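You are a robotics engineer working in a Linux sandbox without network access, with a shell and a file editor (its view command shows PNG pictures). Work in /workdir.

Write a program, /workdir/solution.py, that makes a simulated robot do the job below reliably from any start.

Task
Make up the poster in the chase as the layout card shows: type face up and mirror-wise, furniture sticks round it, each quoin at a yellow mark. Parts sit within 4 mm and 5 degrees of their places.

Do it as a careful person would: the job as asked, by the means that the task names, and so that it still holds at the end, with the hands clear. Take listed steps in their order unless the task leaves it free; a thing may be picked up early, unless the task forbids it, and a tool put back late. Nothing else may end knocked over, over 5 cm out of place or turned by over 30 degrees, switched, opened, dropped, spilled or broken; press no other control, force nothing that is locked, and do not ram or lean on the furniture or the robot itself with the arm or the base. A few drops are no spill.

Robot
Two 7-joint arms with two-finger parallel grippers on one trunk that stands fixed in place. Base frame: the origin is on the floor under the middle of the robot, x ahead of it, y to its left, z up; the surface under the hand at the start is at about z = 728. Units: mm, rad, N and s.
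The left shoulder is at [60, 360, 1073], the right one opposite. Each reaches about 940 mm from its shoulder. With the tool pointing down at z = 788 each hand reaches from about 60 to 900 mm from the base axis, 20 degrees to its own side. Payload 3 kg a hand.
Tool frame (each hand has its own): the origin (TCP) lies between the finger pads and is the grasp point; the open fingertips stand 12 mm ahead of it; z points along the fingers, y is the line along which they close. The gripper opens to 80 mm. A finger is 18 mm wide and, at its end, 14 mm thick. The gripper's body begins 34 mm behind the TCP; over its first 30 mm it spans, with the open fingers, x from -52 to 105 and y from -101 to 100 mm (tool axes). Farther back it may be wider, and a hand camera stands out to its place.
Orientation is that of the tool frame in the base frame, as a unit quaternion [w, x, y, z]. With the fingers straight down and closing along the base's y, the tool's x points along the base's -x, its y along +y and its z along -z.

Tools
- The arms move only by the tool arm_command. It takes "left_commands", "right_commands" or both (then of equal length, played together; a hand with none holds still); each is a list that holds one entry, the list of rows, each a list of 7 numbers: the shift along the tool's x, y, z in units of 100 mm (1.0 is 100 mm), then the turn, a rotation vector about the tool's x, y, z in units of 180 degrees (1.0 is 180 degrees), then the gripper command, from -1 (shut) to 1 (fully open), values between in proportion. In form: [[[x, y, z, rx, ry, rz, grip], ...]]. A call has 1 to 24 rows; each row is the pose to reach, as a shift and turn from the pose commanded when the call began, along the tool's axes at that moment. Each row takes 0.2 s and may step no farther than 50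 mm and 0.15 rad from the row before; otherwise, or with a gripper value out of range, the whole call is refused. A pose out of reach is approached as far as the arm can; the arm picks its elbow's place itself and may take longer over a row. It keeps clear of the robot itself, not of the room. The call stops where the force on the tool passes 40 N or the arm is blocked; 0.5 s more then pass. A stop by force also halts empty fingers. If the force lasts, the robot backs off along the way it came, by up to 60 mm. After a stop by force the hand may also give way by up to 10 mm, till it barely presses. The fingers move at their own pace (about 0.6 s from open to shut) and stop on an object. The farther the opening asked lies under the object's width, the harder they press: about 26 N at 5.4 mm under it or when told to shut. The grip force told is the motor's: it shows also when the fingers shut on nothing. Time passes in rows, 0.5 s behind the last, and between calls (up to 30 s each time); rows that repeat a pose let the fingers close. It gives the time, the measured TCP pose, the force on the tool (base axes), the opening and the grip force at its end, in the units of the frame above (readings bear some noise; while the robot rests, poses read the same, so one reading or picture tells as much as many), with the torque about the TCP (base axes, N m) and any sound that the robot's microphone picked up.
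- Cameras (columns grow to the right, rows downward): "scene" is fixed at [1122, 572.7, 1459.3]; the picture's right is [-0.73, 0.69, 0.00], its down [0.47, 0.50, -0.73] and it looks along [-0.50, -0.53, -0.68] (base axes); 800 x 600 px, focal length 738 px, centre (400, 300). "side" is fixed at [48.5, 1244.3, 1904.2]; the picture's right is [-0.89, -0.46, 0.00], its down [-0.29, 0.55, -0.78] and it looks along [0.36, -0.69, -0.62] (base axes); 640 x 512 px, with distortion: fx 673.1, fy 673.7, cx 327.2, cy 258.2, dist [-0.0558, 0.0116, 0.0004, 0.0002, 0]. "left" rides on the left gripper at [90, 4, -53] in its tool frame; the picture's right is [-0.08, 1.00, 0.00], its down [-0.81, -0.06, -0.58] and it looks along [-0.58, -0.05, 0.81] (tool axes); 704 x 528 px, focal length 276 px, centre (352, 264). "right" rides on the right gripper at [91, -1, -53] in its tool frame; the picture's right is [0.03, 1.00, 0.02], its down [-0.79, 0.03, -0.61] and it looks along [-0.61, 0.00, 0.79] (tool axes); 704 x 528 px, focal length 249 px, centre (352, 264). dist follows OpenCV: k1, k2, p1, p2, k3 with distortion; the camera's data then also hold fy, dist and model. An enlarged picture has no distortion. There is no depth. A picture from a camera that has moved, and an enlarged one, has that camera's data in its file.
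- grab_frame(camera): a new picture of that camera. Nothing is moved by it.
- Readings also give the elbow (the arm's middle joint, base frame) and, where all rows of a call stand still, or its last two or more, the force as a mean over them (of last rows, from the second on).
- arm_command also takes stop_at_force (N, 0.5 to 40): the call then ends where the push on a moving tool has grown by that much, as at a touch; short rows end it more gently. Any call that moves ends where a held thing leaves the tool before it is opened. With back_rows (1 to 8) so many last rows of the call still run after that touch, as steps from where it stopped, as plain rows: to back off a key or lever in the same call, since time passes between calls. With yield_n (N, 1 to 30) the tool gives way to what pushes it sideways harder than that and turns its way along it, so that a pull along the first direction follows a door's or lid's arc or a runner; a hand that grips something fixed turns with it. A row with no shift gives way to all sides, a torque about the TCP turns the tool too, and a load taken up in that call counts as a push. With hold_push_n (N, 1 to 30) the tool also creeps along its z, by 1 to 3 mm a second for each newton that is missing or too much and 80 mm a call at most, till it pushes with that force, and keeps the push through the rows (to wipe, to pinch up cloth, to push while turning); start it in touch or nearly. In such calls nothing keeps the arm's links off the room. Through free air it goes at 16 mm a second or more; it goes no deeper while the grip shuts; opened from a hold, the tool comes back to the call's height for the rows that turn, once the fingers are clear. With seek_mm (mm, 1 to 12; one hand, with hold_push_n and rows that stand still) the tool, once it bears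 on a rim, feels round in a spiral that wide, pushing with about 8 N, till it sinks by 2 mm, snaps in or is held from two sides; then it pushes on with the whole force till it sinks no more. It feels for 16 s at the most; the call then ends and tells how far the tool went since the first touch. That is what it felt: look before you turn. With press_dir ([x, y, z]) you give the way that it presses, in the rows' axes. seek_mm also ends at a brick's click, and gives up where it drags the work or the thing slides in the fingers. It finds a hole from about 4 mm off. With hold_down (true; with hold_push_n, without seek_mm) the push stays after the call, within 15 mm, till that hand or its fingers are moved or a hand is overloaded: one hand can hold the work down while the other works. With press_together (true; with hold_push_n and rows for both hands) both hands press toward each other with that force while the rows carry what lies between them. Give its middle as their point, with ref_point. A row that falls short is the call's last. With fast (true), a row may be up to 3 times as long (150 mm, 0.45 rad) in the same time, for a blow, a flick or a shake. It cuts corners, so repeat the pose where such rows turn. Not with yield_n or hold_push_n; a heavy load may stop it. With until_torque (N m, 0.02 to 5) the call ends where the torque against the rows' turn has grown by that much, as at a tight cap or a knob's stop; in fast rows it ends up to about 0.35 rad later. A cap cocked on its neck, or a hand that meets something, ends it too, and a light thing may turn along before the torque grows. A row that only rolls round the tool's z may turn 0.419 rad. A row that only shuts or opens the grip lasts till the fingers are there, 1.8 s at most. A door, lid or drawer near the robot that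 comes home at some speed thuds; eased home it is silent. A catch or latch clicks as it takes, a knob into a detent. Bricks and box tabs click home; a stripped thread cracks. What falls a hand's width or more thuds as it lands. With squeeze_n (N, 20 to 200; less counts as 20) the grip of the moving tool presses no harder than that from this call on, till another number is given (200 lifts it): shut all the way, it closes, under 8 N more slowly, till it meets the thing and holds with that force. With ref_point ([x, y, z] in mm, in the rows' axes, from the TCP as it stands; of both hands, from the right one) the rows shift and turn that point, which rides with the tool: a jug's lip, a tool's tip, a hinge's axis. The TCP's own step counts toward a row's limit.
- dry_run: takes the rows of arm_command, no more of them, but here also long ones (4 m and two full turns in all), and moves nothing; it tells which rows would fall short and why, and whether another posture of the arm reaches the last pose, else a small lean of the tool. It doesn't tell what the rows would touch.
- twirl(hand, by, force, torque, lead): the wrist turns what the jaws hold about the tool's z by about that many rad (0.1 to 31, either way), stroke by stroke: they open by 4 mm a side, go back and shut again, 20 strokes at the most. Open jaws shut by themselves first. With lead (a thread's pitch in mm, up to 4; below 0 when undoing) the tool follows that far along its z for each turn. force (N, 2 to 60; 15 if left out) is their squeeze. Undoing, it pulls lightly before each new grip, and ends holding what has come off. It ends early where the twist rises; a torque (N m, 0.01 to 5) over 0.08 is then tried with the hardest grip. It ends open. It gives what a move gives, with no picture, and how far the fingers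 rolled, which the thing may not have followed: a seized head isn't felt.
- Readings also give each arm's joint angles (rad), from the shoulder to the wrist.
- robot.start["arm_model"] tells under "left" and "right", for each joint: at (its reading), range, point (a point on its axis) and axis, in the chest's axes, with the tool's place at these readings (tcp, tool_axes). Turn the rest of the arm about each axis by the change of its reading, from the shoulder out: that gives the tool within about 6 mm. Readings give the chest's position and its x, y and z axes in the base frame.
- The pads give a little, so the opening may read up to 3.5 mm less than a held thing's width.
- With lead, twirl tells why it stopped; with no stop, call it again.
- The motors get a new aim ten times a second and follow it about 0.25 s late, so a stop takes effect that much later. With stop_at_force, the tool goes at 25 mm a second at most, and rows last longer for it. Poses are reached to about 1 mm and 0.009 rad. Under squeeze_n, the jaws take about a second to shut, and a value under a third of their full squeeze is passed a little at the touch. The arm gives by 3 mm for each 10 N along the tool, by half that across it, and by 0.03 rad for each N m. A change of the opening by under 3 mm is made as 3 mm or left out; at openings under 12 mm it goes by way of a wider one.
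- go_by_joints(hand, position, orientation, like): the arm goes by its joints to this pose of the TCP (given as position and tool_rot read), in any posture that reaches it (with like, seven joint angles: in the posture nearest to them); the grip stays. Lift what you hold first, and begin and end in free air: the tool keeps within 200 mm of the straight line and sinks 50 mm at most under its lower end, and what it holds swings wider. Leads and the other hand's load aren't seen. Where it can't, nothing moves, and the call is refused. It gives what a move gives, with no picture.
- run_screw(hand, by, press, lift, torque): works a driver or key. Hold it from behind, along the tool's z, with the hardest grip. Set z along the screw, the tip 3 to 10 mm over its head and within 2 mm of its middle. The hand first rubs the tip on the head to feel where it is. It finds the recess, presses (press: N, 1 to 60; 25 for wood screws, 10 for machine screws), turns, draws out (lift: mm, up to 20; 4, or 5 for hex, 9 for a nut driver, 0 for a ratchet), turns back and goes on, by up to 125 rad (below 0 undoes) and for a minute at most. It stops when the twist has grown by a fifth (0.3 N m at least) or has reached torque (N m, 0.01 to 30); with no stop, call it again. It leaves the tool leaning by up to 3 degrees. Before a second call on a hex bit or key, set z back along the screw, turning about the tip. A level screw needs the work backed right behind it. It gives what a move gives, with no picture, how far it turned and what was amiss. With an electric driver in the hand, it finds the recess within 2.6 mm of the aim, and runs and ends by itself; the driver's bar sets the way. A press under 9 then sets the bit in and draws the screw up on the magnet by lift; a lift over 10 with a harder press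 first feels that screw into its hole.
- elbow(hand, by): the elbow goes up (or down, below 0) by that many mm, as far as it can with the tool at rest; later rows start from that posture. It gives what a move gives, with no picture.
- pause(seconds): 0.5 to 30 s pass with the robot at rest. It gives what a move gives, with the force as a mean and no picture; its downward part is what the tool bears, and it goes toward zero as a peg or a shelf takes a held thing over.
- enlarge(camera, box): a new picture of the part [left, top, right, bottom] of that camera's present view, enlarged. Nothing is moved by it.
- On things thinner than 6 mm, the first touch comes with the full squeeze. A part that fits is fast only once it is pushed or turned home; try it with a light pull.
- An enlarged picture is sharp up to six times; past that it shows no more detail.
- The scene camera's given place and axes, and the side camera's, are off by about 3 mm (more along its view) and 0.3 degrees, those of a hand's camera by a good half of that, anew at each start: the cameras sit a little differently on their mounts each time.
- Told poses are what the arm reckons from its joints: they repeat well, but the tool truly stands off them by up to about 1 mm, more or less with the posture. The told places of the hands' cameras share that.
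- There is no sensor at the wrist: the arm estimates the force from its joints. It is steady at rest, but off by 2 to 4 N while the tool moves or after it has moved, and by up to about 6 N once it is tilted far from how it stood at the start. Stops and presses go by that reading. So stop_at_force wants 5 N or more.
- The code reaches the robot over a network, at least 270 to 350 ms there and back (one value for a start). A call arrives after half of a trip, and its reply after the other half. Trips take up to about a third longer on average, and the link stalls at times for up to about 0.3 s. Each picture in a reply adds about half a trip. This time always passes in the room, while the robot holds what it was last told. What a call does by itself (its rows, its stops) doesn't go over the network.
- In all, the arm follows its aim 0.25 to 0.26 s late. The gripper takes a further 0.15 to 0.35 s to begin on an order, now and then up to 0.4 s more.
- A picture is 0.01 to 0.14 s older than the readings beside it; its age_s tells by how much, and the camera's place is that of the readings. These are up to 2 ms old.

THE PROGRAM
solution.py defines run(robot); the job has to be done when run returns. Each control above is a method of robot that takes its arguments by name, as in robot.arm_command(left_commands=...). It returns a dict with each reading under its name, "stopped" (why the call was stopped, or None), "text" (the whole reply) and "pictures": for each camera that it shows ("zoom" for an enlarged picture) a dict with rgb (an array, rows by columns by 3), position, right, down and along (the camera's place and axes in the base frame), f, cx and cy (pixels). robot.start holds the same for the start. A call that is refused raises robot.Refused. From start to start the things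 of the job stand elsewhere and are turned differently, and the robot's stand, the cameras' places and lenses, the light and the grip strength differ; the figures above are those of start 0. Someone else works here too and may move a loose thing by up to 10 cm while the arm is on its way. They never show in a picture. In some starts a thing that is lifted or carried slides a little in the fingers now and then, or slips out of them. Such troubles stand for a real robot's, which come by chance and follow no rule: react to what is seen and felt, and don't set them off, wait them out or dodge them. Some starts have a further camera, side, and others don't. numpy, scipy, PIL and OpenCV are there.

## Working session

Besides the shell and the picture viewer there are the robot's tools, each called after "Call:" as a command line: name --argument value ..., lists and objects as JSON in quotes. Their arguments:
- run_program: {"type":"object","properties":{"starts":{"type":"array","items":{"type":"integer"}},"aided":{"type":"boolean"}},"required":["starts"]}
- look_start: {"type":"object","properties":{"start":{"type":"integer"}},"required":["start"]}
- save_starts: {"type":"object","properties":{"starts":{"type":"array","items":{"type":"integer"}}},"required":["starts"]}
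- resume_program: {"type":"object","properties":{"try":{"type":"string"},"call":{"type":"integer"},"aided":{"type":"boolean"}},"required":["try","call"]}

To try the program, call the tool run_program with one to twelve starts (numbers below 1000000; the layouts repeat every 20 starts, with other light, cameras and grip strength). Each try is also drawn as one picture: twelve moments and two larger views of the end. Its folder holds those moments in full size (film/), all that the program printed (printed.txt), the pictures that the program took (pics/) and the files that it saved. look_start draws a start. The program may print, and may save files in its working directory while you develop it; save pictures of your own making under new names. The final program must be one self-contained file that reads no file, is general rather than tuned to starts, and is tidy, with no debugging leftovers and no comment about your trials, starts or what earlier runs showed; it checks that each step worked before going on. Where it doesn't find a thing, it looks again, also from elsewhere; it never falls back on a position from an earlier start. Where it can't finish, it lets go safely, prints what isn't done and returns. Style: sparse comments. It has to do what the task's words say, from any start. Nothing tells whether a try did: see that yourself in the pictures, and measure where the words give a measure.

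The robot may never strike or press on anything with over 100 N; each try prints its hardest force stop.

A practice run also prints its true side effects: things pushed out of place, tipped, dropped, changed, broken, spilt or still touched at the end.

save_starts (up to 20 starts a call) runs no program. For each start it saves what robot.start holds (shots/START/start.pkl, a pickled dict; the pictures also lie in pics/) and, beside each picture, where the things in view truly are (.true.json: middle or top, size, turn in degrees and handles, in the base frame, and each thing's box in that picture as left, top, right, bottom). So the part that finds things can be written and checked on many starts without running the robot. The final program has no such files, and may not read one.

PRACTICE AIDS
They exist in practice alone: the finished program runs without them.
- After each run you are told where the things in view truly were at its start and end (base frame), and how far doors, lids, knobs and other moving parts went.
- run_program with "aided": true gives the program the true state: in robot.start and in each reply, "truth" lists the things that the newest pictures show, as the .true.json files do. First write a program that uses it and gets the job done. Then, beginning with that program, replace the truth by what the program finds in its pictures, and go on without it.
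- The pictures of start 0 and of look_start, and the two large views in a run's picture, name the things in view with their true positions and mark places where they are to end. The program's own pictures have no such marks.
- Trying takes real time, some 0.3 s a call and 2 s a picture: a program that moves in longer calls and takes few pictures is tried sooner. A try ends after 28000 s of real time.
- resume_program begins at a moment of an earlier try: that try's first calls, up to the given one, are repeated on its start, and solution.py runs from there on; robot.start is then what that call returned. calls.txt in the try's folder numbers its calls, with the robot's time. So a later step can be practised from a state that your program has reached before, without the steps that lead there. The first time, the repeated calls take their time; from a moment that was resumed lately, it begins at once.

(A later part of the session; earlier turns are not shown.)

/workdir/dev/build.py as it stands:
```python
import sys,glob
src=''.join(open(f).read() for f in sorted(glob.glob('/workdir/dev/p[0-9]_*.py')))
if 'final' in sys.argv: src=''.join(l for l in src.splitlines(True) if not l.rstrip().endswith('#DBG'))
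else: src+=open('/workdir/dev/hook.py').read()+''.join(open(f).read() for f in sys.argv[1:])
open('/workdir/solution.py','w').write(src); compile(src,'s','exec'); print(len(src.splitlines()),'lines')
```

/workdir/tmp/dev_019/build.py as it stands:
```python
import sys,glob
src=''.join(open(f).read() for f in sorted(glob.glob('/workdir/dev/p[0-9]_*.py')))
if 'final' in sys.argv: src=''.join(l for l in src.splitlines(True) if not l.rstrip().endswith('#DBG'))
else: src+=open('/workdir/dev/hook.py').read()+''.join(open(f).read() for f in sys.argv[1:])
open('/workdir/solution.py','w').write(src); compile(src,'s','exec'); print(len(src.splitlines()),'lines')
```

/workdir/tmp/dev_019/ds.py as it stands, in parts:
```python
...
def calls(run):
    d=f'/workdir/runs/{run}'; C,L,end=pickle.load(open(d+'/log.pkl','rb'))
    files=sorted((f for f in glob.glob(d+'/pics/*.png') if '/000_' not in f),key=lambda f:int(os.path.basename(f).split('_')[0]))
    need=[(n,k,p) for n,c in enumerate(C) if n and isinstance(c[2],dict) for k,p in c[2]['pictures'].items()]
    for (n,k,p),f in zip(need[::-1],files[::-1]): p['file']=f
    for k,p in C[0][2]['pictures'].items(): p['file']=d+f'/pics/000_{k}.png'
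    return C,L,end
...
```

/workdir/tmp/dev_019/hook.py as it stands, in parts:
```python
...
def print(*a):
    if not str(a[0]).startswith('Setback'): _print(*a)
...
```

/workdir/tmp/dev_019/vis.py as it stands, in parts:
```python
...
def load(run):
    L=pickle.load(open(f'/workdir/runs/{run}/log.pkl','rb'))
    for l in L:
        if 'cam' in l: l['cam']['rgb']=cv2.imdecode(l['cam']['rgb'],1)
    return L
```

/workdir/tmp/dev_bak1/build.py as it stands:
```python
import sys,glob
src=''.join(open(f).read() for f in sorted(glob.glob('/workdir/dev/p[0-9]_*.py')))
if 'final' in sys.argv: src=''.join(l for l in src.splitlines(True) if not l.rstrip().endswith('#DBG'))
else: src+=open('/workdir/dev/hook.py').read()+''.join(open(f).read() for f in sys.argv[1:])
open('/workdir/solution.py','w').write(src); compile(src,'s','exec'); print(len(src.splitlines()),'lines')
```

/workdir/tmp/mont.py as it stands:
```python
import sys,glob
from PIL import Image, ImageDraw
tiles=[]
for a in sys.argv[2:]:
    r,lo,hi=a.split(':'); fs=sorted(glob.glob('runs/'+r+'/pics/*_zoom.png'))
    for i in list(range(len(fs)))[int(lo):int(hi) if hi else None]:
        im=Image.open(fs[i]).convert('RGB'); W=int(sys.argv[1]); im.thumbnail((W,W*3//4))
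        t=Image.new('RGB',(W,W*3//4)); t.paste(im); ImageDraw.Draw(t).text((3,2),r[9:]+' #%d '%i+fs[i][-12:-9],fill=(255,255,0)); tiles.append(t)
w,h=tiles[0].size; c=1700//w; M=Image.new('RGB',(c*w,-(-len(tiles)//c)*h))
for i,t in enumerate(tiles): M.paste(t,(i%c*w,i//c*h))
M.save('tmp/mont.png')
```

```bash
cd /workdir; for s in 26610 37719 4405; do echo $s; grep -v "arm_command$\|enlarge$" runs/030_start$s/calls.txt | cut -c1-250; sed -n 28,44p runs/030_start$s/calls.txt | awk '{printf "%s:%.1f ",$1,$2-p; p=$2}'; echo; done; cat runs/030_start26610/printed.txt | cut -c1-200; cat dev/hook.py; cat dev/log.py; cat dev/ds.py
```

```text
26610
28:49.4 29:4.2 30:5.7 31:1.9 32:1.2 33:5.4 34:3.6 35:0.4 36:4.0 37:0.3 38:4.1 39:0.3 40:4.2 41:5.6 42:2.0 43:1.2 44:26.4 
37719
28:50.0 29:4.2 30:5.7 31:1.7 32:1.3 33:5.7 34:3.9 35:0.3 36:4.1 37:0.3 38:4.1 39:0.3 40:4.5 41:5.7 42:1.3 43:1.3 44:28.9 
4405
28:49.9 29:4.2 30:5.7 31:1.9 32:1.2 33:5.3 34:4.1 35:0.3 36:4.1 37:0.3 38:4.0 39:0.4 40:4.2 41:5.6 42:2.1 43:1.2 44:28.6 
Setback: no room for the fingers at the wide
Setback: no room for the fingers at the wide
The forme is made up.


# ======== development hook
import pickle as _pickle, traceback as _tb
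np.set_printoptions(precision=2, suppress=True, linewidth=200)
_CALLS, _LINES, _MOST = [], [], 900
_print = print
def print(*a):
    if not str(a[0]).startswith('Setback'): _print(*a)
def LOG(*a, level=1):
    _LINES.append((level, len(_CALLS) - 1, ' '.join(str(x) for x in a)))
def _strip(r):
    r = dict(r); r['pictures'] = {k: {a: b for a, b in p.items() if a != 'rgb'} for k, p in r.get('pictures', {}).items()}
    return r
class _Rec:
    def __init__(s, robot):
        s._r, s.start, s.Refused = robot, robot.start, robot.Refused
        _CALLS.append(('start', {}, _strip(robot.start)))
    def __getattr__(s, name):
        def call(**kw):
            if len(_CALLS) > _MOST: raise KeyboardInterrupt('too many calls')
            try: r = getattr(s._r, name)(**kw)
            except s.Refused as e:
                _CALLS.append((name, kw, str(e))); LOG('REFUSED', e); raise
            _CALLS.append((name, kw, _strip(r))); r = dict(r); r.pop('truth', None)
            return r
        return call
_run = run
_JOB = []
_init = Compositor.__init__
def _keep(self, robot):
    _init(self, robot); _JOB.append(self)
Compositor.__init__ = _keep
def run(robot):
    rec = _Rec(robot)
    try: _run(rec)
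    except (Exception, KeyboardInterrupt): LOG('CRASH', _tb.format_exc()); print('CRASH')
    finally:
        b = _JOB[0].bench
        if 'truth' in robot.start and len(_CALLS) < _MOST: rec.grab_frame(camera='scene')
        end = dict(chase=b.chase and (b.chase.p, b.chase.R), parts=[(p.shape.kind, p.pose and (p.pose.p, p.pose.R)) for p in b.parts])
        _pickle.dump((_CALLS, _LINES, end), open('log.pkl', 'wb'))
import sys,pickle,glob,re
run=sys.argv[1]; level=int(sys.argv[2]) if len(sys.argv)>2 else 1
lo,hi=(int(sys.argv[3]),int(sys.argv[4])) if len(sys.argv)>3 else (0,1e9)
for d in sorted(glob.glob(f'/workdir/runs/{run}'+('' if '_' in run else '_*'))):
    C,L,end=pickle.load(open(d+'/log.pkl','rb'))
    print('==',d.split('/')[-1],len(C),'calls',max(c[2].get('time',0) for c in C if isinstance(c[2],dict)),'s')
    for lv,n,t in L:
        if lv<=level and lo<=n<=hi: print(n,re.sub(r'(?<=\S) +',' ',t).replace('[ ','['))
import sys,os; sys.path.insert(0,'/workdir/dev'); sys.path.insert(0,'/workdir/tmp')
from vis import sheet, load
import glob, pickle, time
def LOG(*a,level=1): print(*a)
for f in sorted(glob.glob('/workdir/dev/p[0-9]_*.py')): exec(compile(open(f).read(),f,'exec'))
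np.set_printoptions(precision=2,suppress=True,linewidth=200)
from truth import truth
def kind(n):
    for k in ('wide','narrow','rule','quoin','star'):
        if k in n: return k
    return n[-1].upper()
def mkview(l,fix=None):
    c=l['cam']; tool=Pose(l['p'],l['R']); cam=Pose(c['position'],np.array([c['right'],c['down'],c['along']]).T)
    if fix is not None:
        cam=cam.moved(tool.R@fix[:3]+fix[6:9],tool.R@fix[3:6]); tool=tool.moved(fix[6:9])
    v=View(c['rgb'],cam,c['f'],[c['cx']-.5,c['cy']-.5],[b.grown(1).at(tool) for b in finger_boxes(l['width'])+PALM]); v.tool=tool
    return v
def tpose(t,z0=None):
    s=SHAPES[kind(t['name'])]
    return Pose([*t['centre'][:2],t['centre'][2] if z0 is None else z0+s.size[2]/2],rot_z(np.radians(t['yaw'])))
def draw(v,items,scale=1,screens=(),gamma=.7):
    im=cv2.resize((255*(v.rgb/255.)**gamma).astype(np.uint8),None,fx=scale,fy=scale,interpolation=cv2.INTER_CUBIC)
    for s,p in items:
        pts,ways,off,clear,pitch,sh=match_edges(s,p,v,1.0,screens)
        ok=clear*np.clip(2-np.abs(off)/np.hypot(.45,.6*pitch),0,1)
        for q,o in zip(v.project(pts),ok): cv2.circle(im,tuple(int(x) for x in ((q+.5)*scale-.5)*16),20,(0,255,255) if o>.5 else (255,0,0),-1,cv2.LINE_AA,4)
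    return im
RUNS=[0,1,2,3,4,5,6,7,9,10,11,12]
def calls(run):
    d=f'/workdir/runs/{run}'; C,L,end=pickle.load(open(d+'/log.pkl','rb'))
    files=sorted((f for f in glob.glob(d+'/pics/*.png') if '/000_' not in f),key=lambda f:int(os.path.basename(f).split('_')[0]))
    need=[(n,k,p) for n,c in enumerate(C) if n and isinstance(c[2],dict) for k,p in c[2]['pictures'].items()]
    for (n,k,p),f in zip(need[::-1],files[::-1]): p['file']=f
    for k,p in C[0][2]['pictures'].items(): p['file']=d+f'/pics/000_{k}.png'
    return C,L,end
def pic(C,n):
    p=list(C[n][2]['pictures'].values())[0]; return np.ascontiguousarray(cv2.imread(p['file'])[:,:,::-1])
class Done(BaseException): pass
class Replay:
    class Refused(Exception): pass
    def __init__(s,run,until=1e9):
        s.C,s.L,s.end=calls(run); s.n=0; s.until=until; s.start=s.get(0)
    def get(s,n):
        r=dict(s.C[n][2]); r['pictures']={k:dict(p,rgb=np.ascontiguousarray(cv2.imread(p['file'])[:,:,::-1])) for k,p in r['pictures'].items()}; return r
    def __getattr__(s,name):
        def call(**kw):
            if s.n>=min(s.until,len(s.C)-1): raise Done('end')
            s.n+=1; c=s.C[s.n]
            if c[0]!=name or set(c[1])!=set(kw): raise Done(f'diverged at {s.n}: {name} vs {c[0]}')
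            if isinstance(c[2],str): raise s.Refused(c[2])
            return s.get(s.n)
        return call
def replay(run,until=1e9,verbose=0,own=True):
    """runs the try's own solution.py (own) or the present parts; gives job, views by call number, namespace"""
    ns={}
    src=open(f'/workdir/runs/{run}/solution.py').read().split('# ======== development hook')[0] if own else ''.join(open(f).read() for f in sorted(glob.glob('/workdir/dev/p[0-9]_*.py')))
    exec(compile(src,'sol','exec'),ns); R=Replay(run,until); views={}
    ns['LOG']=lambda *a,level=1: level<=verbose and print(R.n,*a)
    look=ns['Arm'].look
    def keep(self,*a,**k): v=look(self,*a,**k); views[R.n]=v; [views.pop(m) for m in list(views) if m<R.n-40]; v.hand=self.name; v.truth=R.C[R.n][2].get('truth'); return v
    ns['Arm'].look=keep
    job=ns['Compositor'](R)
    try: job.work()
    except Done as e:
        if str(e)!='end': print(e)
    except ns['Setback'] as e: print('gave up',e)
    return job,views,ns
def bright(im): return (255*(im/255.)**.7).astype(np.uint8)
def cases(pattern='*',what=None):
    for f in sorted(glob.glob(f'/workdir/tmp/set_{pattern}.pkl')):
        for d in pickle.load(open(f,'rb')):
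            if what in (None,d['what']): yield d
def restore(d):
    Q=lambda p: p and Pose(*p)
    b=Bench(); b.chase,b.card,b.table,b.ground=Q(d['chase']),Q(d['card']),d['table'],d['ground']
    for p,(a,l) in zip(b.parts,d['parts']): p.pose,p.last_seen,p.leads=Q(a),Q(l),[Q(l)]*bool(l)
    views=[View(np.ascontiguousarray(cv2.imread(m['file'])[:,:,::-1]),Q(m['camera']),m['f'],m['centre'],[Box(Q(p),h) for p,h in m['screens']],m['grey']) for m in d['views']]
    return b,views,sum((m['truth'] or [] for m in d['views']),[])
def err(part,T):
    ts=[t for t in T if kind(t['name'])==part.shape.kind]
    if not ts or not part.pose: return None
    t=min(ts,key=lambda t:norm(np.array(t['centre'])-part.pose.p)); e=part.pose.p-t['centre']
    if part.shape.kind=='quoin' and norm(e)>30: return None
    yaw=np.degrees(np.arctan2(part.pose.R[1,0],part.pose.R[0,0]))-t['yaw']; m=180 if len(part.shape.symmetries)>1 else 360
    return e,(yaw+m/2)%m-m/2,t['tilt'],np.degrees(np.arccos(np.clip(part.pose.R[2,2],-1,1)))
```

```bash
cd /workdir && cp solution.py tmp/solution_030.py && python3 dev/build.py
```

```text
1784 lines
```

Call:
run_program --starts '[2215,26610,37719]' --aided true

```text
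start 2215: the program ran to its end; ended at 838 s after 390 calls; force stops 0; side effects: none; picture: runs/031_start2215/film.png
truly, at the start (base frame, mm): wide furniture stick middle [811.0, -91.0, 733.0], turned 123.0 degrees; wide furniture stick middle [558.0, -122.0, 733.0], turned 88.0 degrees; poster letter t middle [464.0, 310.0, 736.0], turned -162.0 degrees; poster letter n middle [643.0, 335.0, 736.0], turned 173.0 degrees; poster letter i middle [563.0, 309.0, 736.0], turned -84.0 degrees; poster letter r middle [506.0, 392.0, 736.0], turned 90.0 degrees; poster letter p middle [704.0, 508.0, 736.0], turned 152.0 degrees; star ornament middle [462.0, 476.0, 736.0], turned -101.0 degrees; poster letter e middle [404.0, 303.0, 736.0], turned -167.0 degrees; poster letter l middle [444.0, 173.0, 736.0], turned -178.0 degrees; poster letter a middle [400.0, 474.0, 736.0], turned 68.0 degrees; poster letter s middle [533.0, -246.0, 736.0], turned -54.0 degrees; thick brass rule middle [472.0, -100.0, 736.0], turned 74.0 degrees; narrow furniture stick middle [715.0, -130.0, 733.0], turned 96.0 degrees; narrow furniture stick middle [624.0, -129.0, 733.0], turned 110.0 degrees; poster quoin middle [416.0, 39.0, 733.0], turned 119.0 degrees
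truly, at the end (base frame, mm): wide furniture stick middle [677.0, 144.0, 739.0], turned 103.0 degrees; wide furniture stick middle [602.0, 209.0, 739.0], turned -167.0 degrees; poster letter t middle [634.0, 191.0, 742.0], turned -77.0 degrees; poster letter n middle [641.0, 161.0, 742.0], turned -77.0 degrees; poster letter i middle [646.0, 137.0, 742.0], turned 103.0 degrees; poster letter r middle [651.0, 114.0, 742.0], turned -77.0 degrees; poster letter p middle [658.0, 84.0, 742.0], turned -77.0 degrees; star ornament middle [587.0, 183.0, 742.0], turned -77.0 degrees; poster letter e middle [592.0, 158.0, 742.0], turned -77.0 degrees; poster letter l middle [598.0, 132.0, 742.0], turned -77.0 degrees; poster letter a middle [604.0, 104.0, 742.0], turned -77.0 degrees; poster letter s middle [611.0, 73.0, 742.0], turned -78.0 degrees; thick brass rule middle [623.0, 132.0, 742.0], turned 103.0 degrees; narrow furniture stick middle [634.0, 56.0, 739.0], turned -168.0 degrees; narrow furniture stick middle [572.0, 121.0, 739.0], turned -78.0 degrees; poster quoin middle [638.0, 42.0, 739.0], turned 13.0 degrees
The forme is made up.

start 26610: the program ran to its end; ended at 871 s after 404 calls; force stops 0; side effects: none; picture: runs/031_start26610/film.png
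truly, at the start (base frame, mm): wide furniture stick middle [734.0, -128.0, 732.0], turned -83.0 degrees; wide furniture stick middle [650.0, -173.0, 732.0], turned -113.0 degrees; poster letter t middle [554.0, -355.0, 736.0], turned 154.0 degrees; poster letter n middle [460.0, 255.0, 736.0], turned -116.0 degrees; poster letter i middle [717.0, 269.0, 736.0], turned 51.0 degrees; poster letter r middle [562.0, 319.0, 736.0], turned 61.0 degrees; poster letter p middle [589.0, 428.0, 736.0], turned -9.0 degrees; star ornament middle [552.0, 247.0, 736.0], turned 68.0 degrees; poster letter e middle [457.0, 315.0, 736.0], turned 2.0 degrees; poster letter l middle [648.0, 202.0, 736.0], turned 65.0 degrees; poster letter a middle [466.0, 459.0, 736.0], turned -11.0 degrees; poster letter s middle [444.0, 25.0, 736.0], turned -13.0 degrees; thick brass rule middle [595.0, -188.0, 736.0], turned -94.0 degrees; narrow furniture stick middle [542.0, -232.0, 732.0], turned -90.0 degrees; narrow furniture stick middle [425.0, -199.0, 732.0], turned -92.0 degrees; poster quoin middle [417.0, -66.0, 733.0], turned -157.0 degrees
truly, at the end (base frame, mm): wide furniture stick middle [654.0, 42.0, 738.0], turned 87.0 degrees; wide furniture stick middle [598.0, 126.0, 738.0], turned 177.0 degrees; poster letter t middle [626.0, 100.0, 742.0], turned -93.0 degrees; poster letter n middle [624.0, 69.0, 742.0], turned -93.0 degrees; poster letter i middle [623.0, 44.0, 742.0], turned -93.0 degrees; poster letter r middle [621.0, 21.0, 742.0], turned -93.0 degrees; poster letter p middle [620.0, -10.0, 742.0], turned -93.0 degrees; star ornament middle [578.0, 105.0, 742.0], turned -93.0 degrees; poster letter e middle [577.0, 79.0, 742.0], turned -93.0 degrees; poster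 letter l middle [575.0, 53.0, 742.0], turned -93.0 degrees; poster letter a middle [573.0, 24.0, 742.0], turned -93.0 degrees; poster letter s middle [572.0, -7.0, 742.0], turned -93.0 degrees; thick brass rule middle [599.0, 46.0, 742.0], turned -93.0 degrees; narrow furniture stick middle [589.0, -30.0, 738.0], turned 176.0 degrees; narrow furniture stick middle [547.0, 49.0, 738.0], turned -93.0 degrees; poster quoin middle [532.0, 50.0, 739.0], turned 86.0 degrees
The forme is made up.

start 37719: the program ran to its end; ended at 929 s after 420 calls; force stops 0; side effects: none; picture: runs/031_start37719/film.png
truly, at the start (base frame, mm): wide furniture stick middle [506.0, -236.0, 742.0], turned -91.0 degrees; wide furniture stick middle [636.0, -299.0, 742.0], turned -98.0 degrees; poster letter t middle [610.0, 205.0, 746.0], turned 110.0 degrees; poster letter n middle [667.0, 342.0, 746.0], turned -129.0 degrees; poster letter i middle [421.0, -280.0, 746.0], turned -3.0 degrees; poster letter r middle [523.0, 340.0, 746.0], turned 90.0 degrees; poster letter p middle [449.0, 351.0, 746.0], turned -106.0 degrees; star ornament middle [448.0, -88.0, 746.0], turned 62.0 degrees; poster letter e middle [651.0, 151.0, 746.0], turned 96.0 degrees; poster letter l middle [730.0, 202.0, 746.0], turned -30.0 degrees; poster letter a middle [497.0, 169.0, 746.0], turned 75.0 degrees; poster letter s middle [559.0, 263.0, 746.0], turned 26.0 degrees; thick brass rule middle [587.0, -292.0, 746.0], turned -109.0 degrees; narrow furniture stick middle [545.0, -297.0, 742.0], turned -105.0 degrees; narrow furniture stick middle [690.0, -325.0, 742.0], turned -77.0 degrees; poster quoin middle [468.0, 242.0, 743.0], turned 66.0 degrees
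truly, at the end (base frame, mm): wide furniture stick middle [520.0, 79.0, 748.0], turned 28.0 degrees; wide furniture stick middle [610.0, 36.0, 748.0], turned 118.0 degrees; poster letter t middle [556.0, 70.0, 752.0], turned -62.0 degrees; poster letter n middle [570.0, 43.0, 752.0], turned -62.0 degrees; poster letter i middle [582.0, 21.0, 752.0], turned -62.0 degrees; poster letter r middle [593.0, 0.0, 752.0], turned -62.0 degrees; poster letter p middle [607.0, -27.0, 752.0], turned -62.0 degrees; star ornament middle [512.0, 50.0, 752.0], turned -62.0 degrees; poster letter e middle [524.0, 27.0, 752.0], turned -62.0 degrees; poster letter l middle [537.0, 4.0, 752.0], turned -62.0 degrees; poster letter a middle [550.0, -22.0, 752.0], turned -62.0 degrees; poster letter s middle [565.0, -50.0, 752.0], turned -62.0 degrees; thick brass rule middle [560.0, 10.0, 752.0], turned -62.0 degrees; narrow furniture stick middle [515.0, -14.0, 748.0], turned 118.0 degrees; narrow furniture stick middle [591.0, -60.0, 748.0], turned 28.0 degrees; poster quoin middle [501.0, -21.0, 749.0], turned 117.0 degrees
The forme is made up.
```

```bash
cd /workdir && cp tmp/solution_030.py solution.py; for s in 26610 37719; do echo $s; awk '{d=$2-p; p=$2; if($4=="enlarge"){printf "|%d#%d ",$1,n++} else printf "%.1f ",d}' runs/030_start$s/calls.txt | sed 's/.*#15 //' ; echo; done; python3 dev/log.py 031_start37719 1 | grep -v "CHORE fill" | grep -i "setback\|chore\|stop" | cut -c1-150 | head -20
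```

```text
26610
4.2 5.6 2.0 1.2 26.4 3.9 |46#16 2.5 1.6 3.0 1.7 1.4 4.5 |53#17 1.4 1.5 2.0 2.0 1.8 1.5 1.6 |61#18 9.5 1.2 1.4 4.9 3.4 1.5 1.6 |69#19 2.7 |71#20 2.4 |73#21 2.4 |75#22 5.7 |77#23 2.5 |79#24 2.2 |81#25 6.5 |83#26 2.3 4.9 |86#27 2.4 |88#28 2.2 |90#29 6.3 5.0 |93#30 2.3 4.7 |96#31 2.4 |98#32 2.5 |100#33 6.3 4.3 1.2 4.0 3.4 1.5 1.6 |108#34 2.5 |110#35 2.5 |112#36 2.2 |114#37 5.0 |116#38 2.3 1.6 3.0 1.9 1.4 5.7 1.4 |124#39 1.4 1.5 3.2 2.0 2.1 1.8 1.4 2.1 |133#40 4.5 |135#41 2.2 1.6 2.5 2.2 1.4 5.7 1.0 |143#42 1.5 1.4 3.2 2.2 1.9 1.8 1.4 1.6 |152#43 6.8 1.7 4.6 |156#44 2.1 1.6 2.4 2.3 1.4 3.9 |163#45 1.4 1.5 3.6 1.8 2.0 1.9 1.4 1.7 |172#46 7.0 |174#47 2.0 1.7 2.4 2.8 1.4 5.5 |181#48 1.5 1.4 3.8 2.0 2.5 1.8 1.4 1.7 |190#49 6.8 |192#50 2.0 1.7 2.4 2.3 1.5 5.7 |199#51 1.4 1.5 3.6 1.8 2.2 1.7 1.4 1.6 |208#52 5.2 |210#53 2.0 1.6 2.5 2.3 1.4 5.9 |217#54 1.5 1.4 3.8 1.9 2.0 1.6 1.4 1.6 |226#55 5.7 4.1 |229#56 2.2 1.6 2.5 1.6 1.4 3.7 |236#57 1.5 1.4 3.0 1.7 2.2 1.8 1.4 1.7 |245#58 6.0 3.1 |248#59 2.2 1.6 2.4 2.4 1.4 5.7 1.1 |256#60 1.4 1.4 3.7 2.2 1.8 1.9 1.4 1.6 |265#61 5.6 |267#62 2.0 1.7 2.4 2.3 1.4 4.1 |274#63 1.5 1.4 3.0 2.5 1.8 1.8 1.5 1.6 |283#64 7.3 1.0 |286#65 2.2 1.7 2.4 2.3 1.5 5.7 1.0 |294#66 1.5 1.4 3.1 2.2 1.8 1.9 1.4 1.6 |303#67 5.7 |305#68 2.2 1.6 2.5 2.1 1.5 5.7 |312#69 1.4 1.5 3.2 2.5 1.8 1.8 1.4 1.7 |321#70 5.8 |323#71 2.1 1.6 2.4 2.3 1.5 3.7 |330#72 1.4 1.5 3.0 2.4 1.9 1.6 1.4 2.2 |339#73 8.7 1.6 4.1 |343#74 2.3 1.7 3.0 2.1 1.5 4.0 |350#75 1.7 1.4 3.9 1.6 2.4 1.9 1.4 1.6 |359#76 4.8 |361#77 2.2 1.7 3.2 1.8 1.4 4.1 |368#78 1.6 1.5 3.6 2.4 1.8 1.5 1.6 |376#79 5.1 5.2 1.2 4.7 2.2 1.5 1.6 |384#80 3.1 |386#81 2.4 |388#82 2.5 |390#83 8.7 4.7 |393#84 2.1 1.6 3.2 1.8 1.4 4.7 |400#85 1.5 1.6 2.1 2.0 1.4 1.7 |407#86 6.2 3.1 |410#87 1.8 1.6 3.1 1.6 1.5 4.8 |417#88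 1.5 1.6 2.1 1.6 1.4 1.7 |424#89 5.0 |426#90 2.4 |428#91 2.4 |430#92 6.7 
37719
4.5 5.7 1.3 1.3 28.9 4.5 |46#16 2.4 4.5 |49#17 2.4 |51#18 2.4 |53#19 6.2 |55#20 2.4 |57#21 2.5 |59#22 6.5 |61#23 2.3 1.7 3.0 2.4 1.4 4.3 |68#24 1.4 1.7 2.2 2.1 1.8 1.4 1.7 |76#25 6.2 |78#26 2.4 1.6 3.3 2.3 1.5 5.7 2.4 |86#27 1.5 1.5 2.3 2.2 2.1 1.8 1.5 1.6 |95#28 6.3 3.7 |98#29 2.2 1.7 2.4 2.3 1.5 5.7 1.4 |106#30 1.5 1.4 3.1 2.6 1.9 2.0 1.5 1.6 |115#31 4.0 |117#32 2.0 1.7 2.4 2.4 1.4 4.5 |124#33 1.6 1.4 3.8 1.7 2.0 1.9 1.4 1.7 |133#34 5.8 3.3 |136#35 2.1 1.6 2.4 2.2 1.4 4.9 |143#36 1.4 1.5 3.8 1.9 2.0 1.8 1.5 1.7 |152#37 6.0 4.1 |155#38 2.0 1.7 2.4 2.4 1.4 5.7 |162#39 1.6 1.4 3.6 1.9 2.2 1.9 1.4 1.7 |171#40 4.4 |173#41 2.0 1.7 2.6 2.4 1.4 5.5 |180#42 1.5 1.4 3.8 1.9 2.2 2.1 1.4 1.7 |189#43 5.8 3.5 |192#44 2.5 1.6 2.4 1.9 1.4 4.5 |199#45 1.4 1.5 3.2 1.7 2.2 1.9 1.4 1.6 |208#46 7.5 |210#47 2.2 1.7 2.4 2.4 1.4 5.8 3.0 |218#48 1.6 1.4 3.9 2.2 1.8 1.9 1.4 1.7 |227#49 7.9 2.2 3.3 |231#50 2.3 1.6 2.4 1.9 1.4 5.7 1.1 |239#51 1.6 1.4 3.1 2.2 1.8 1.7 1.4 1.7 |248#52 4.9 |250#53 2.3 1.6 2.4 2.2 1.5 4.2 |257#54 1.5 1.5 3.2 2.2 1.9 1.6 1.5 2.1 |266#55 7.6 |268#56 2.1 1.7 2.4 2.3 1.5 5.3 |275#57 1.6 1.4 3.2 2.3 1.8 1.9 1.4 1.7 |284#58 5.8 |286#59 2.1 1.6 2.4 2.4 1.4 4.5 |293#60 1.5 1.4 3.1 2.4 1.9 2.0 1.4 1.7 |302#61 8.7 3.7 |305#62 2.5 1.6 2.9 1.6 1.4 4.3 |312#63 1.5 1.4 2.3 1.6 2.3 2.0 1.5 2.1 |321#64 5.4 |323#65 2.4 1.6 3.3 2.3 1.4 4.7 |330#66 1.5 1.4 3.8 2.5 1.8 1.5 1.6 |338#67 5.5 3.3 |341#68 2.0 1.7 3.2 1.8 1.5 5.1 |348#69 1.5 1.7 1.8 1.9 1.4 1.7 |355#70 5.6 |357#71 2.2 3.3 |360#72 2.4 |362#73 2.4 |364#74 5.9 |366#75 2.5 1.6 3.0 1.9 1.4 5.1 |373#76 1.6 1.4 1.3 1.6 1.5 1.6 |380#77 6.2 1.1 |383#78 2.5 |385#79 2.5 |387#80 7.0 
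89 SETBACK stopped in row 20 (left hand): the held thing left the tool; the commanded pose is now the
90 CHORE hunt ['T'] 1
96 CHORE inspect [] 1
280 SETBACK stopped in row 10 (left hand): the held thing left the tool; the commanded pose is now the
281 CHORE hunt ['A'] 1
287 CHORE inspect [] 2
365 CHORE nudge ['foot stick', 'narrow'] 1
373 CHORE inspect [] 3
412 CHORE inspect [] 4
```

```bash
cd /workdir && python3 tmp/mont.py 280 030_start26610:18:20 030_start26610:26:27 030_start26610:30:31  030_start26610:33:35 030_start26610:38:39 030_start26610:79:81 030_start37719:70:72 030_start37719:75:78  030_start2215:60:64
```

```text
(no output)
```

View /workdir/tmp/mont.png

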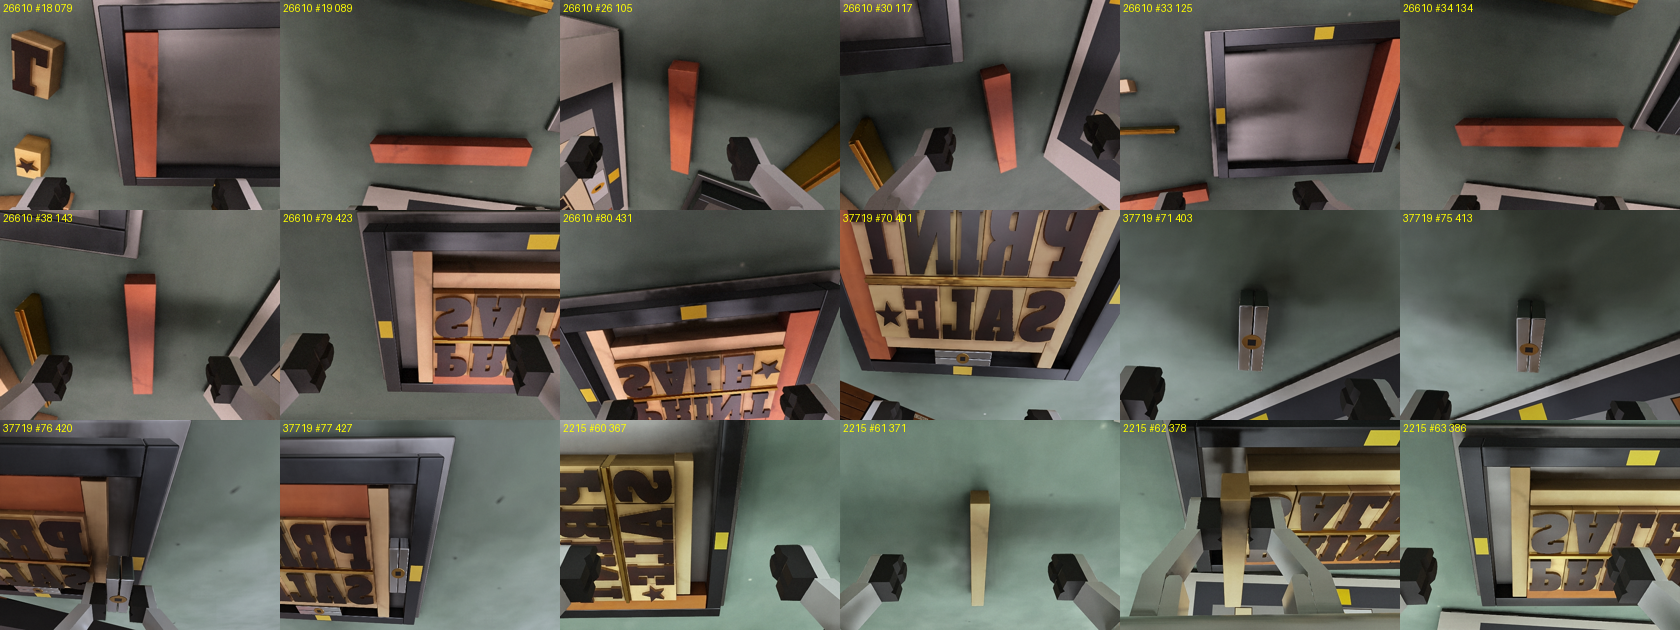

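```bash
cd /workdir && cat > solution.py <<'E'
def run(robot):
    s=robot.start
    print(s['stopped'],[s[k] for k in ('left_position','left_ft_force','right_position','right_ft_force')])
E
python3 - <<'E'
import pickle,glob,numpy as np
for d in sorted(glob.glob('runs/031_*')+glob.glob('runs/02[67]_*')):
    C,L,end=pickle.load(open(d+'/log.pkl','rb')); o=[]
    for n,c in enumerate(C[:50]):
        if 'stop_at_force' in c[1]:
            h='left' if 'left_commands' in c[1] else 'right'; o.append('%.1f/%.0f%s'%(c[2][h+'_position'][2],c[2][h+'_ft_force'][2],'S' if c[2]['stopped'] else ''))
    print(d[5:],*o)
print([c[2]['stopped'] for c in C if c[2]['stopped']][:2])
E
```

```text
026_start66 740.1/5 739.9/-0S 741.0/-0 740.6/-1S 741.3/1
026_start67 756.2/1 756.2/0S 756.5/3 756.5/1S 757.1/1
026_start68 744.4/-1 743.7/-0S 744.9/1 743.4/-1S 745.0/0
026_start69 751.8/0 751.6/1S 752.2/1 751.9/-1S 752.7/-1
026_start70 739.8/-0 739.5/1S 740.1/1 739.2/2S
026_start75 741.1/1 739.7/2S 742.0/-0 739.7/1S 740.8/3
026_start77 745.7/-1 741.2/0S 742.7/0 740.6/-0S 742.2/-1
026_start78 746.3/3 746.3/2S 747.1/0 745.9/-1S 748.1/2
027_start77 745.0/-1 741.3/-1S 742.1/2 740.8/2S 742.4/-0
027_start80 753.0/3 753.0/2S 754.8/-1 752.9/-2S 754.0/0
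027_start81 748.7/6 748.8/1S 750.0/-0 748.6/2S 749.9/-1
027_start82 747.8/1 747.7/2S 748.6/0 747.7/0S 748.7/1
027_start83 749.4/1 749.5/2S 751.3/2 748.7/2S 750.5/2
027_start84 758.1/-1 755.2/-1S 757.1/0 755.0/1S 756.9/-1
027_start85 755.1/-0 754.6/-1S 756.7/1 754.8/2S 756.1/0
027_start86 744.9/1 744.5/2S 745.1/2 744.9/2S 746.2/2
027_start89 752.6/1 751.7/2S 754.1/1 751.0/0S 752.7/2
027_start92 745.4/4 745.6/0S 746.2/0 745.5/1S 746.4/0
027_start95 756.2/-0 755.5/-0S 756.7/-1 756.3/-2S 756.5/0
027_start99 756.4/3 756.3/0S 756.6/-1 756.3/-1S 757.7/3
031_start2215 743.1/6 743.0/0S 744.5/2 743.0/2S 744.9/0
031_start26610 742.5/0 742.5/0S 743.4/-1 742.7/-0S 744.3/0
031_start37719 752.0/0 752.0/-1S 753.9/1 752.5/0S 753.7/-0
["stopped in row 5 (right hand): the force on the tool changed by as much as was asked; the commanded pose now lies on the row's line, as far along as the tool got", "stopped in row 6 (left hand): the force on the tool changed by as much as was asked; the commanded pose now lies on the row's line, as far along as the tool got"]
```

Call:
resume_program --try "030_start37719" --call 42

```text
start 37719: the program ran to its end; ended at 93 s after 0 calls; force stops 1, the hardest at 40 N; side effects: fm chase is still touched; picture: runs/032_start37719/film.png
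truly, at the start (base frame, mm): wide furniture stick middle [506.0, -236.0, 742.0], turned -91.0 degrees; wide furniture stick middle [636.0, -299.0, 742.0], turned -98.0 degrees; poster letter t middle [610.0, 205.0, 746.0], turned 110.0 degrees; poster letter n middle [667.0, 342.0, 746.0], turned -129.0 degrees; poster letter i middle [421.0, -280.0, 746.0], turned -3.0 degrees; poster letter r middle [523.0, 340.0, 746.0], turned 90.0 degrees; poster letter p middle [449.0, 351.0, 746.0], turned -106.0 degrees; star ornament middle [448.0, -88.0, 746.0], turned 62.0 degrees; poster letter e middle [651.0, 151.0, 746.0], turned 96.0 degrees; poster letter l middle [730.0, 202.0, 746.0], turned -30.0 degrees; poster letter a middle [497.0, 169.0, 746.0], turned 75.0 degrees; poster letter s middle [559.0, 263.0, 746.0], turned 26.0 degrees; thick brass rule middle [587.0, -292.0, 746.0], turned -109.0 degrees; narrow furniture stick middle [545.0, -297.0, 742.0], turned -105.0 degrees; narrow furniture stick middle [690.0, -325.0, 742.0], turned -77.0 degrees; poster quoin middle [468.0, 242.0, 743.0], turned 66.0 degrees
truly, at the end (base frame, mm): wide furniture stick middle [506.0, -236.0, 742.0], turned -91.0 degrees; wide furniture stick middle [636.0, -299.0, 742.0], turned -98.0 degrees; poster letter t middle [610.0, 205.0, 746.0], turned 110.0 degrees; poster letter n middle [667.0, 342.0, 746.0], turned -129.0 degrees; poster letter i middle [421.0, -280.0, 746.0], turned -3.0 degrees; poster letter r middle [523.0, 340.0, 746.0], turned 90.0 degrees; poster letter p middle [449.0, 351.0, 746.0], turned -106.0 degrees; star ornament middle [448.0, -88.0, 746.0], turned 62.0 degrees; poster letter e middle [651.0, 151.0, 746.0], turned 96.0 degrees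; poster letter l middle [730.0, 202.0, 746.0], turned -30.0 degrees; poster letter a middle [497.0, 169.0, 746.0], turned 75.0 degrees; poster letter s middle [559.0, 263.0, 746.0], turned 26.0 degrees; thick brass rule middle [587.0, -292.0, 746.0], turned -109.0 degrees; narrow furniture stick middle [545.0, -297.0, 742.0], turned -105.0 degrees; narrow furniture stick middle [690.0, -325.0, 742.0], turned -77.0 degrees; poster quoin middle [468.0, 242.0, 743.0], turned 66.0 degrees
stopped in row 3 (left hand): the force on the tool passed its limit at 40 N (the readings are from after the stop); the commanded pose is now the measured one [[558.1, 3.2, 752.5], [-1.7, -0.7, -0.6], [620.5, -490.1, 999.1], [-0.3, -1.7, -0.6]]
```

```bash
cd /workdir && cp tmp/solution_030.py solution.py; awk '{d=$2-p; p=$2; if($4=="enlarge"){printf "%d>%d#%d ",k,$1,n++; k=0} else k++}' runs/030_start2215/calls.txt | sed 's/.*#63 //'; python3 - <<'E'
import subprocess
L=[l.split() for l in open('runs/030_start2215/calls.txt')]; idx=[int(l[0]) for l in L if l[3]=='enlarge']
gap=[b-a for a,b in zip([0]+idx,idx)]+[9]
sel=[i for i in range(64,len(idx)) if gap[i]>4 or gap[i+1]>4]
print(); print(sel,len(idx))
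E
```

```text
2>344#64 8>353#65 1>355#66 1>357#67 1>359#68 1>361#69 1>363#70 1>365#71 1>367#72 1>369#73 1>371#74 1>373#75 1>375#76 1>377#77 1>379#78 1>381#79 7>389#80 2>392#81 1>394#82 1>396#83 1>398#84 1>400#85 1>402#86 1>404#87 1>406#88 1>408#89 7>416#90 2>419#91 1>421#92 1>423#93 1>425#94 1>427#95 1>429#96 1>431#97 1>433#98 1>435#99 1>437#100 1>439#101 1>441#102 1>443#103 1>445#104 1>447#105 1>449#106 1>451#107 1>453#108 1>455#109 1>457#110 1>459#111 2>462#112 9>472#113 1>474#114 1>476#115 1>478#116 1>480#117 1>482#118 1>484#119 1>486#120 1>488#121 1>490#122 1>492#123 1>494#124 1>496#125 1>498#126 1>500#127 1>502#128 1>504#129 1>506#130 1>508#131 1>510#132 1>512#133 1>514#134 1>516#135 1>518#136 2>521#137 7>529#138 4>534#139 4>539#140 4>544#141 4>549#142 5>555#143 4>560#144 4>565#145 4>570#146 4>575#147 9>585#148 1>587#149 1>589#150 2>592#151 1>594#152 1>596#153 2>599#154 6>606#155 6>613#156 1>615#157 1>617#158 1>619#159 2>622#160 2>625#161 1>627#162 1>629#163 2>632#164 6>639#165 6>646#166 1>648#167 6>655#168 6>662#169 2>665#170 1>667#171 1>669#172 
[64, 65, 79, 80, 89, 90, 112, 113, 137, 138, 139, 140, 141, 142, 143, 144, 145, 146, 147, 148, 154, 155, 156, 164, 165, 166, 167, 168, 169, 172] 173
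```

```bash
cd /workdir && python3 tmp/mont.py 280 $(for i in 64 65 66 69 79 80 82 89 90 92 99 112 113 114 117 130 137 138 139 140 143 144 148 150 155 156 165 166 169 171; do echo 030_start2215:$i:$((i+1)); done)
```

```text
(no output)
```

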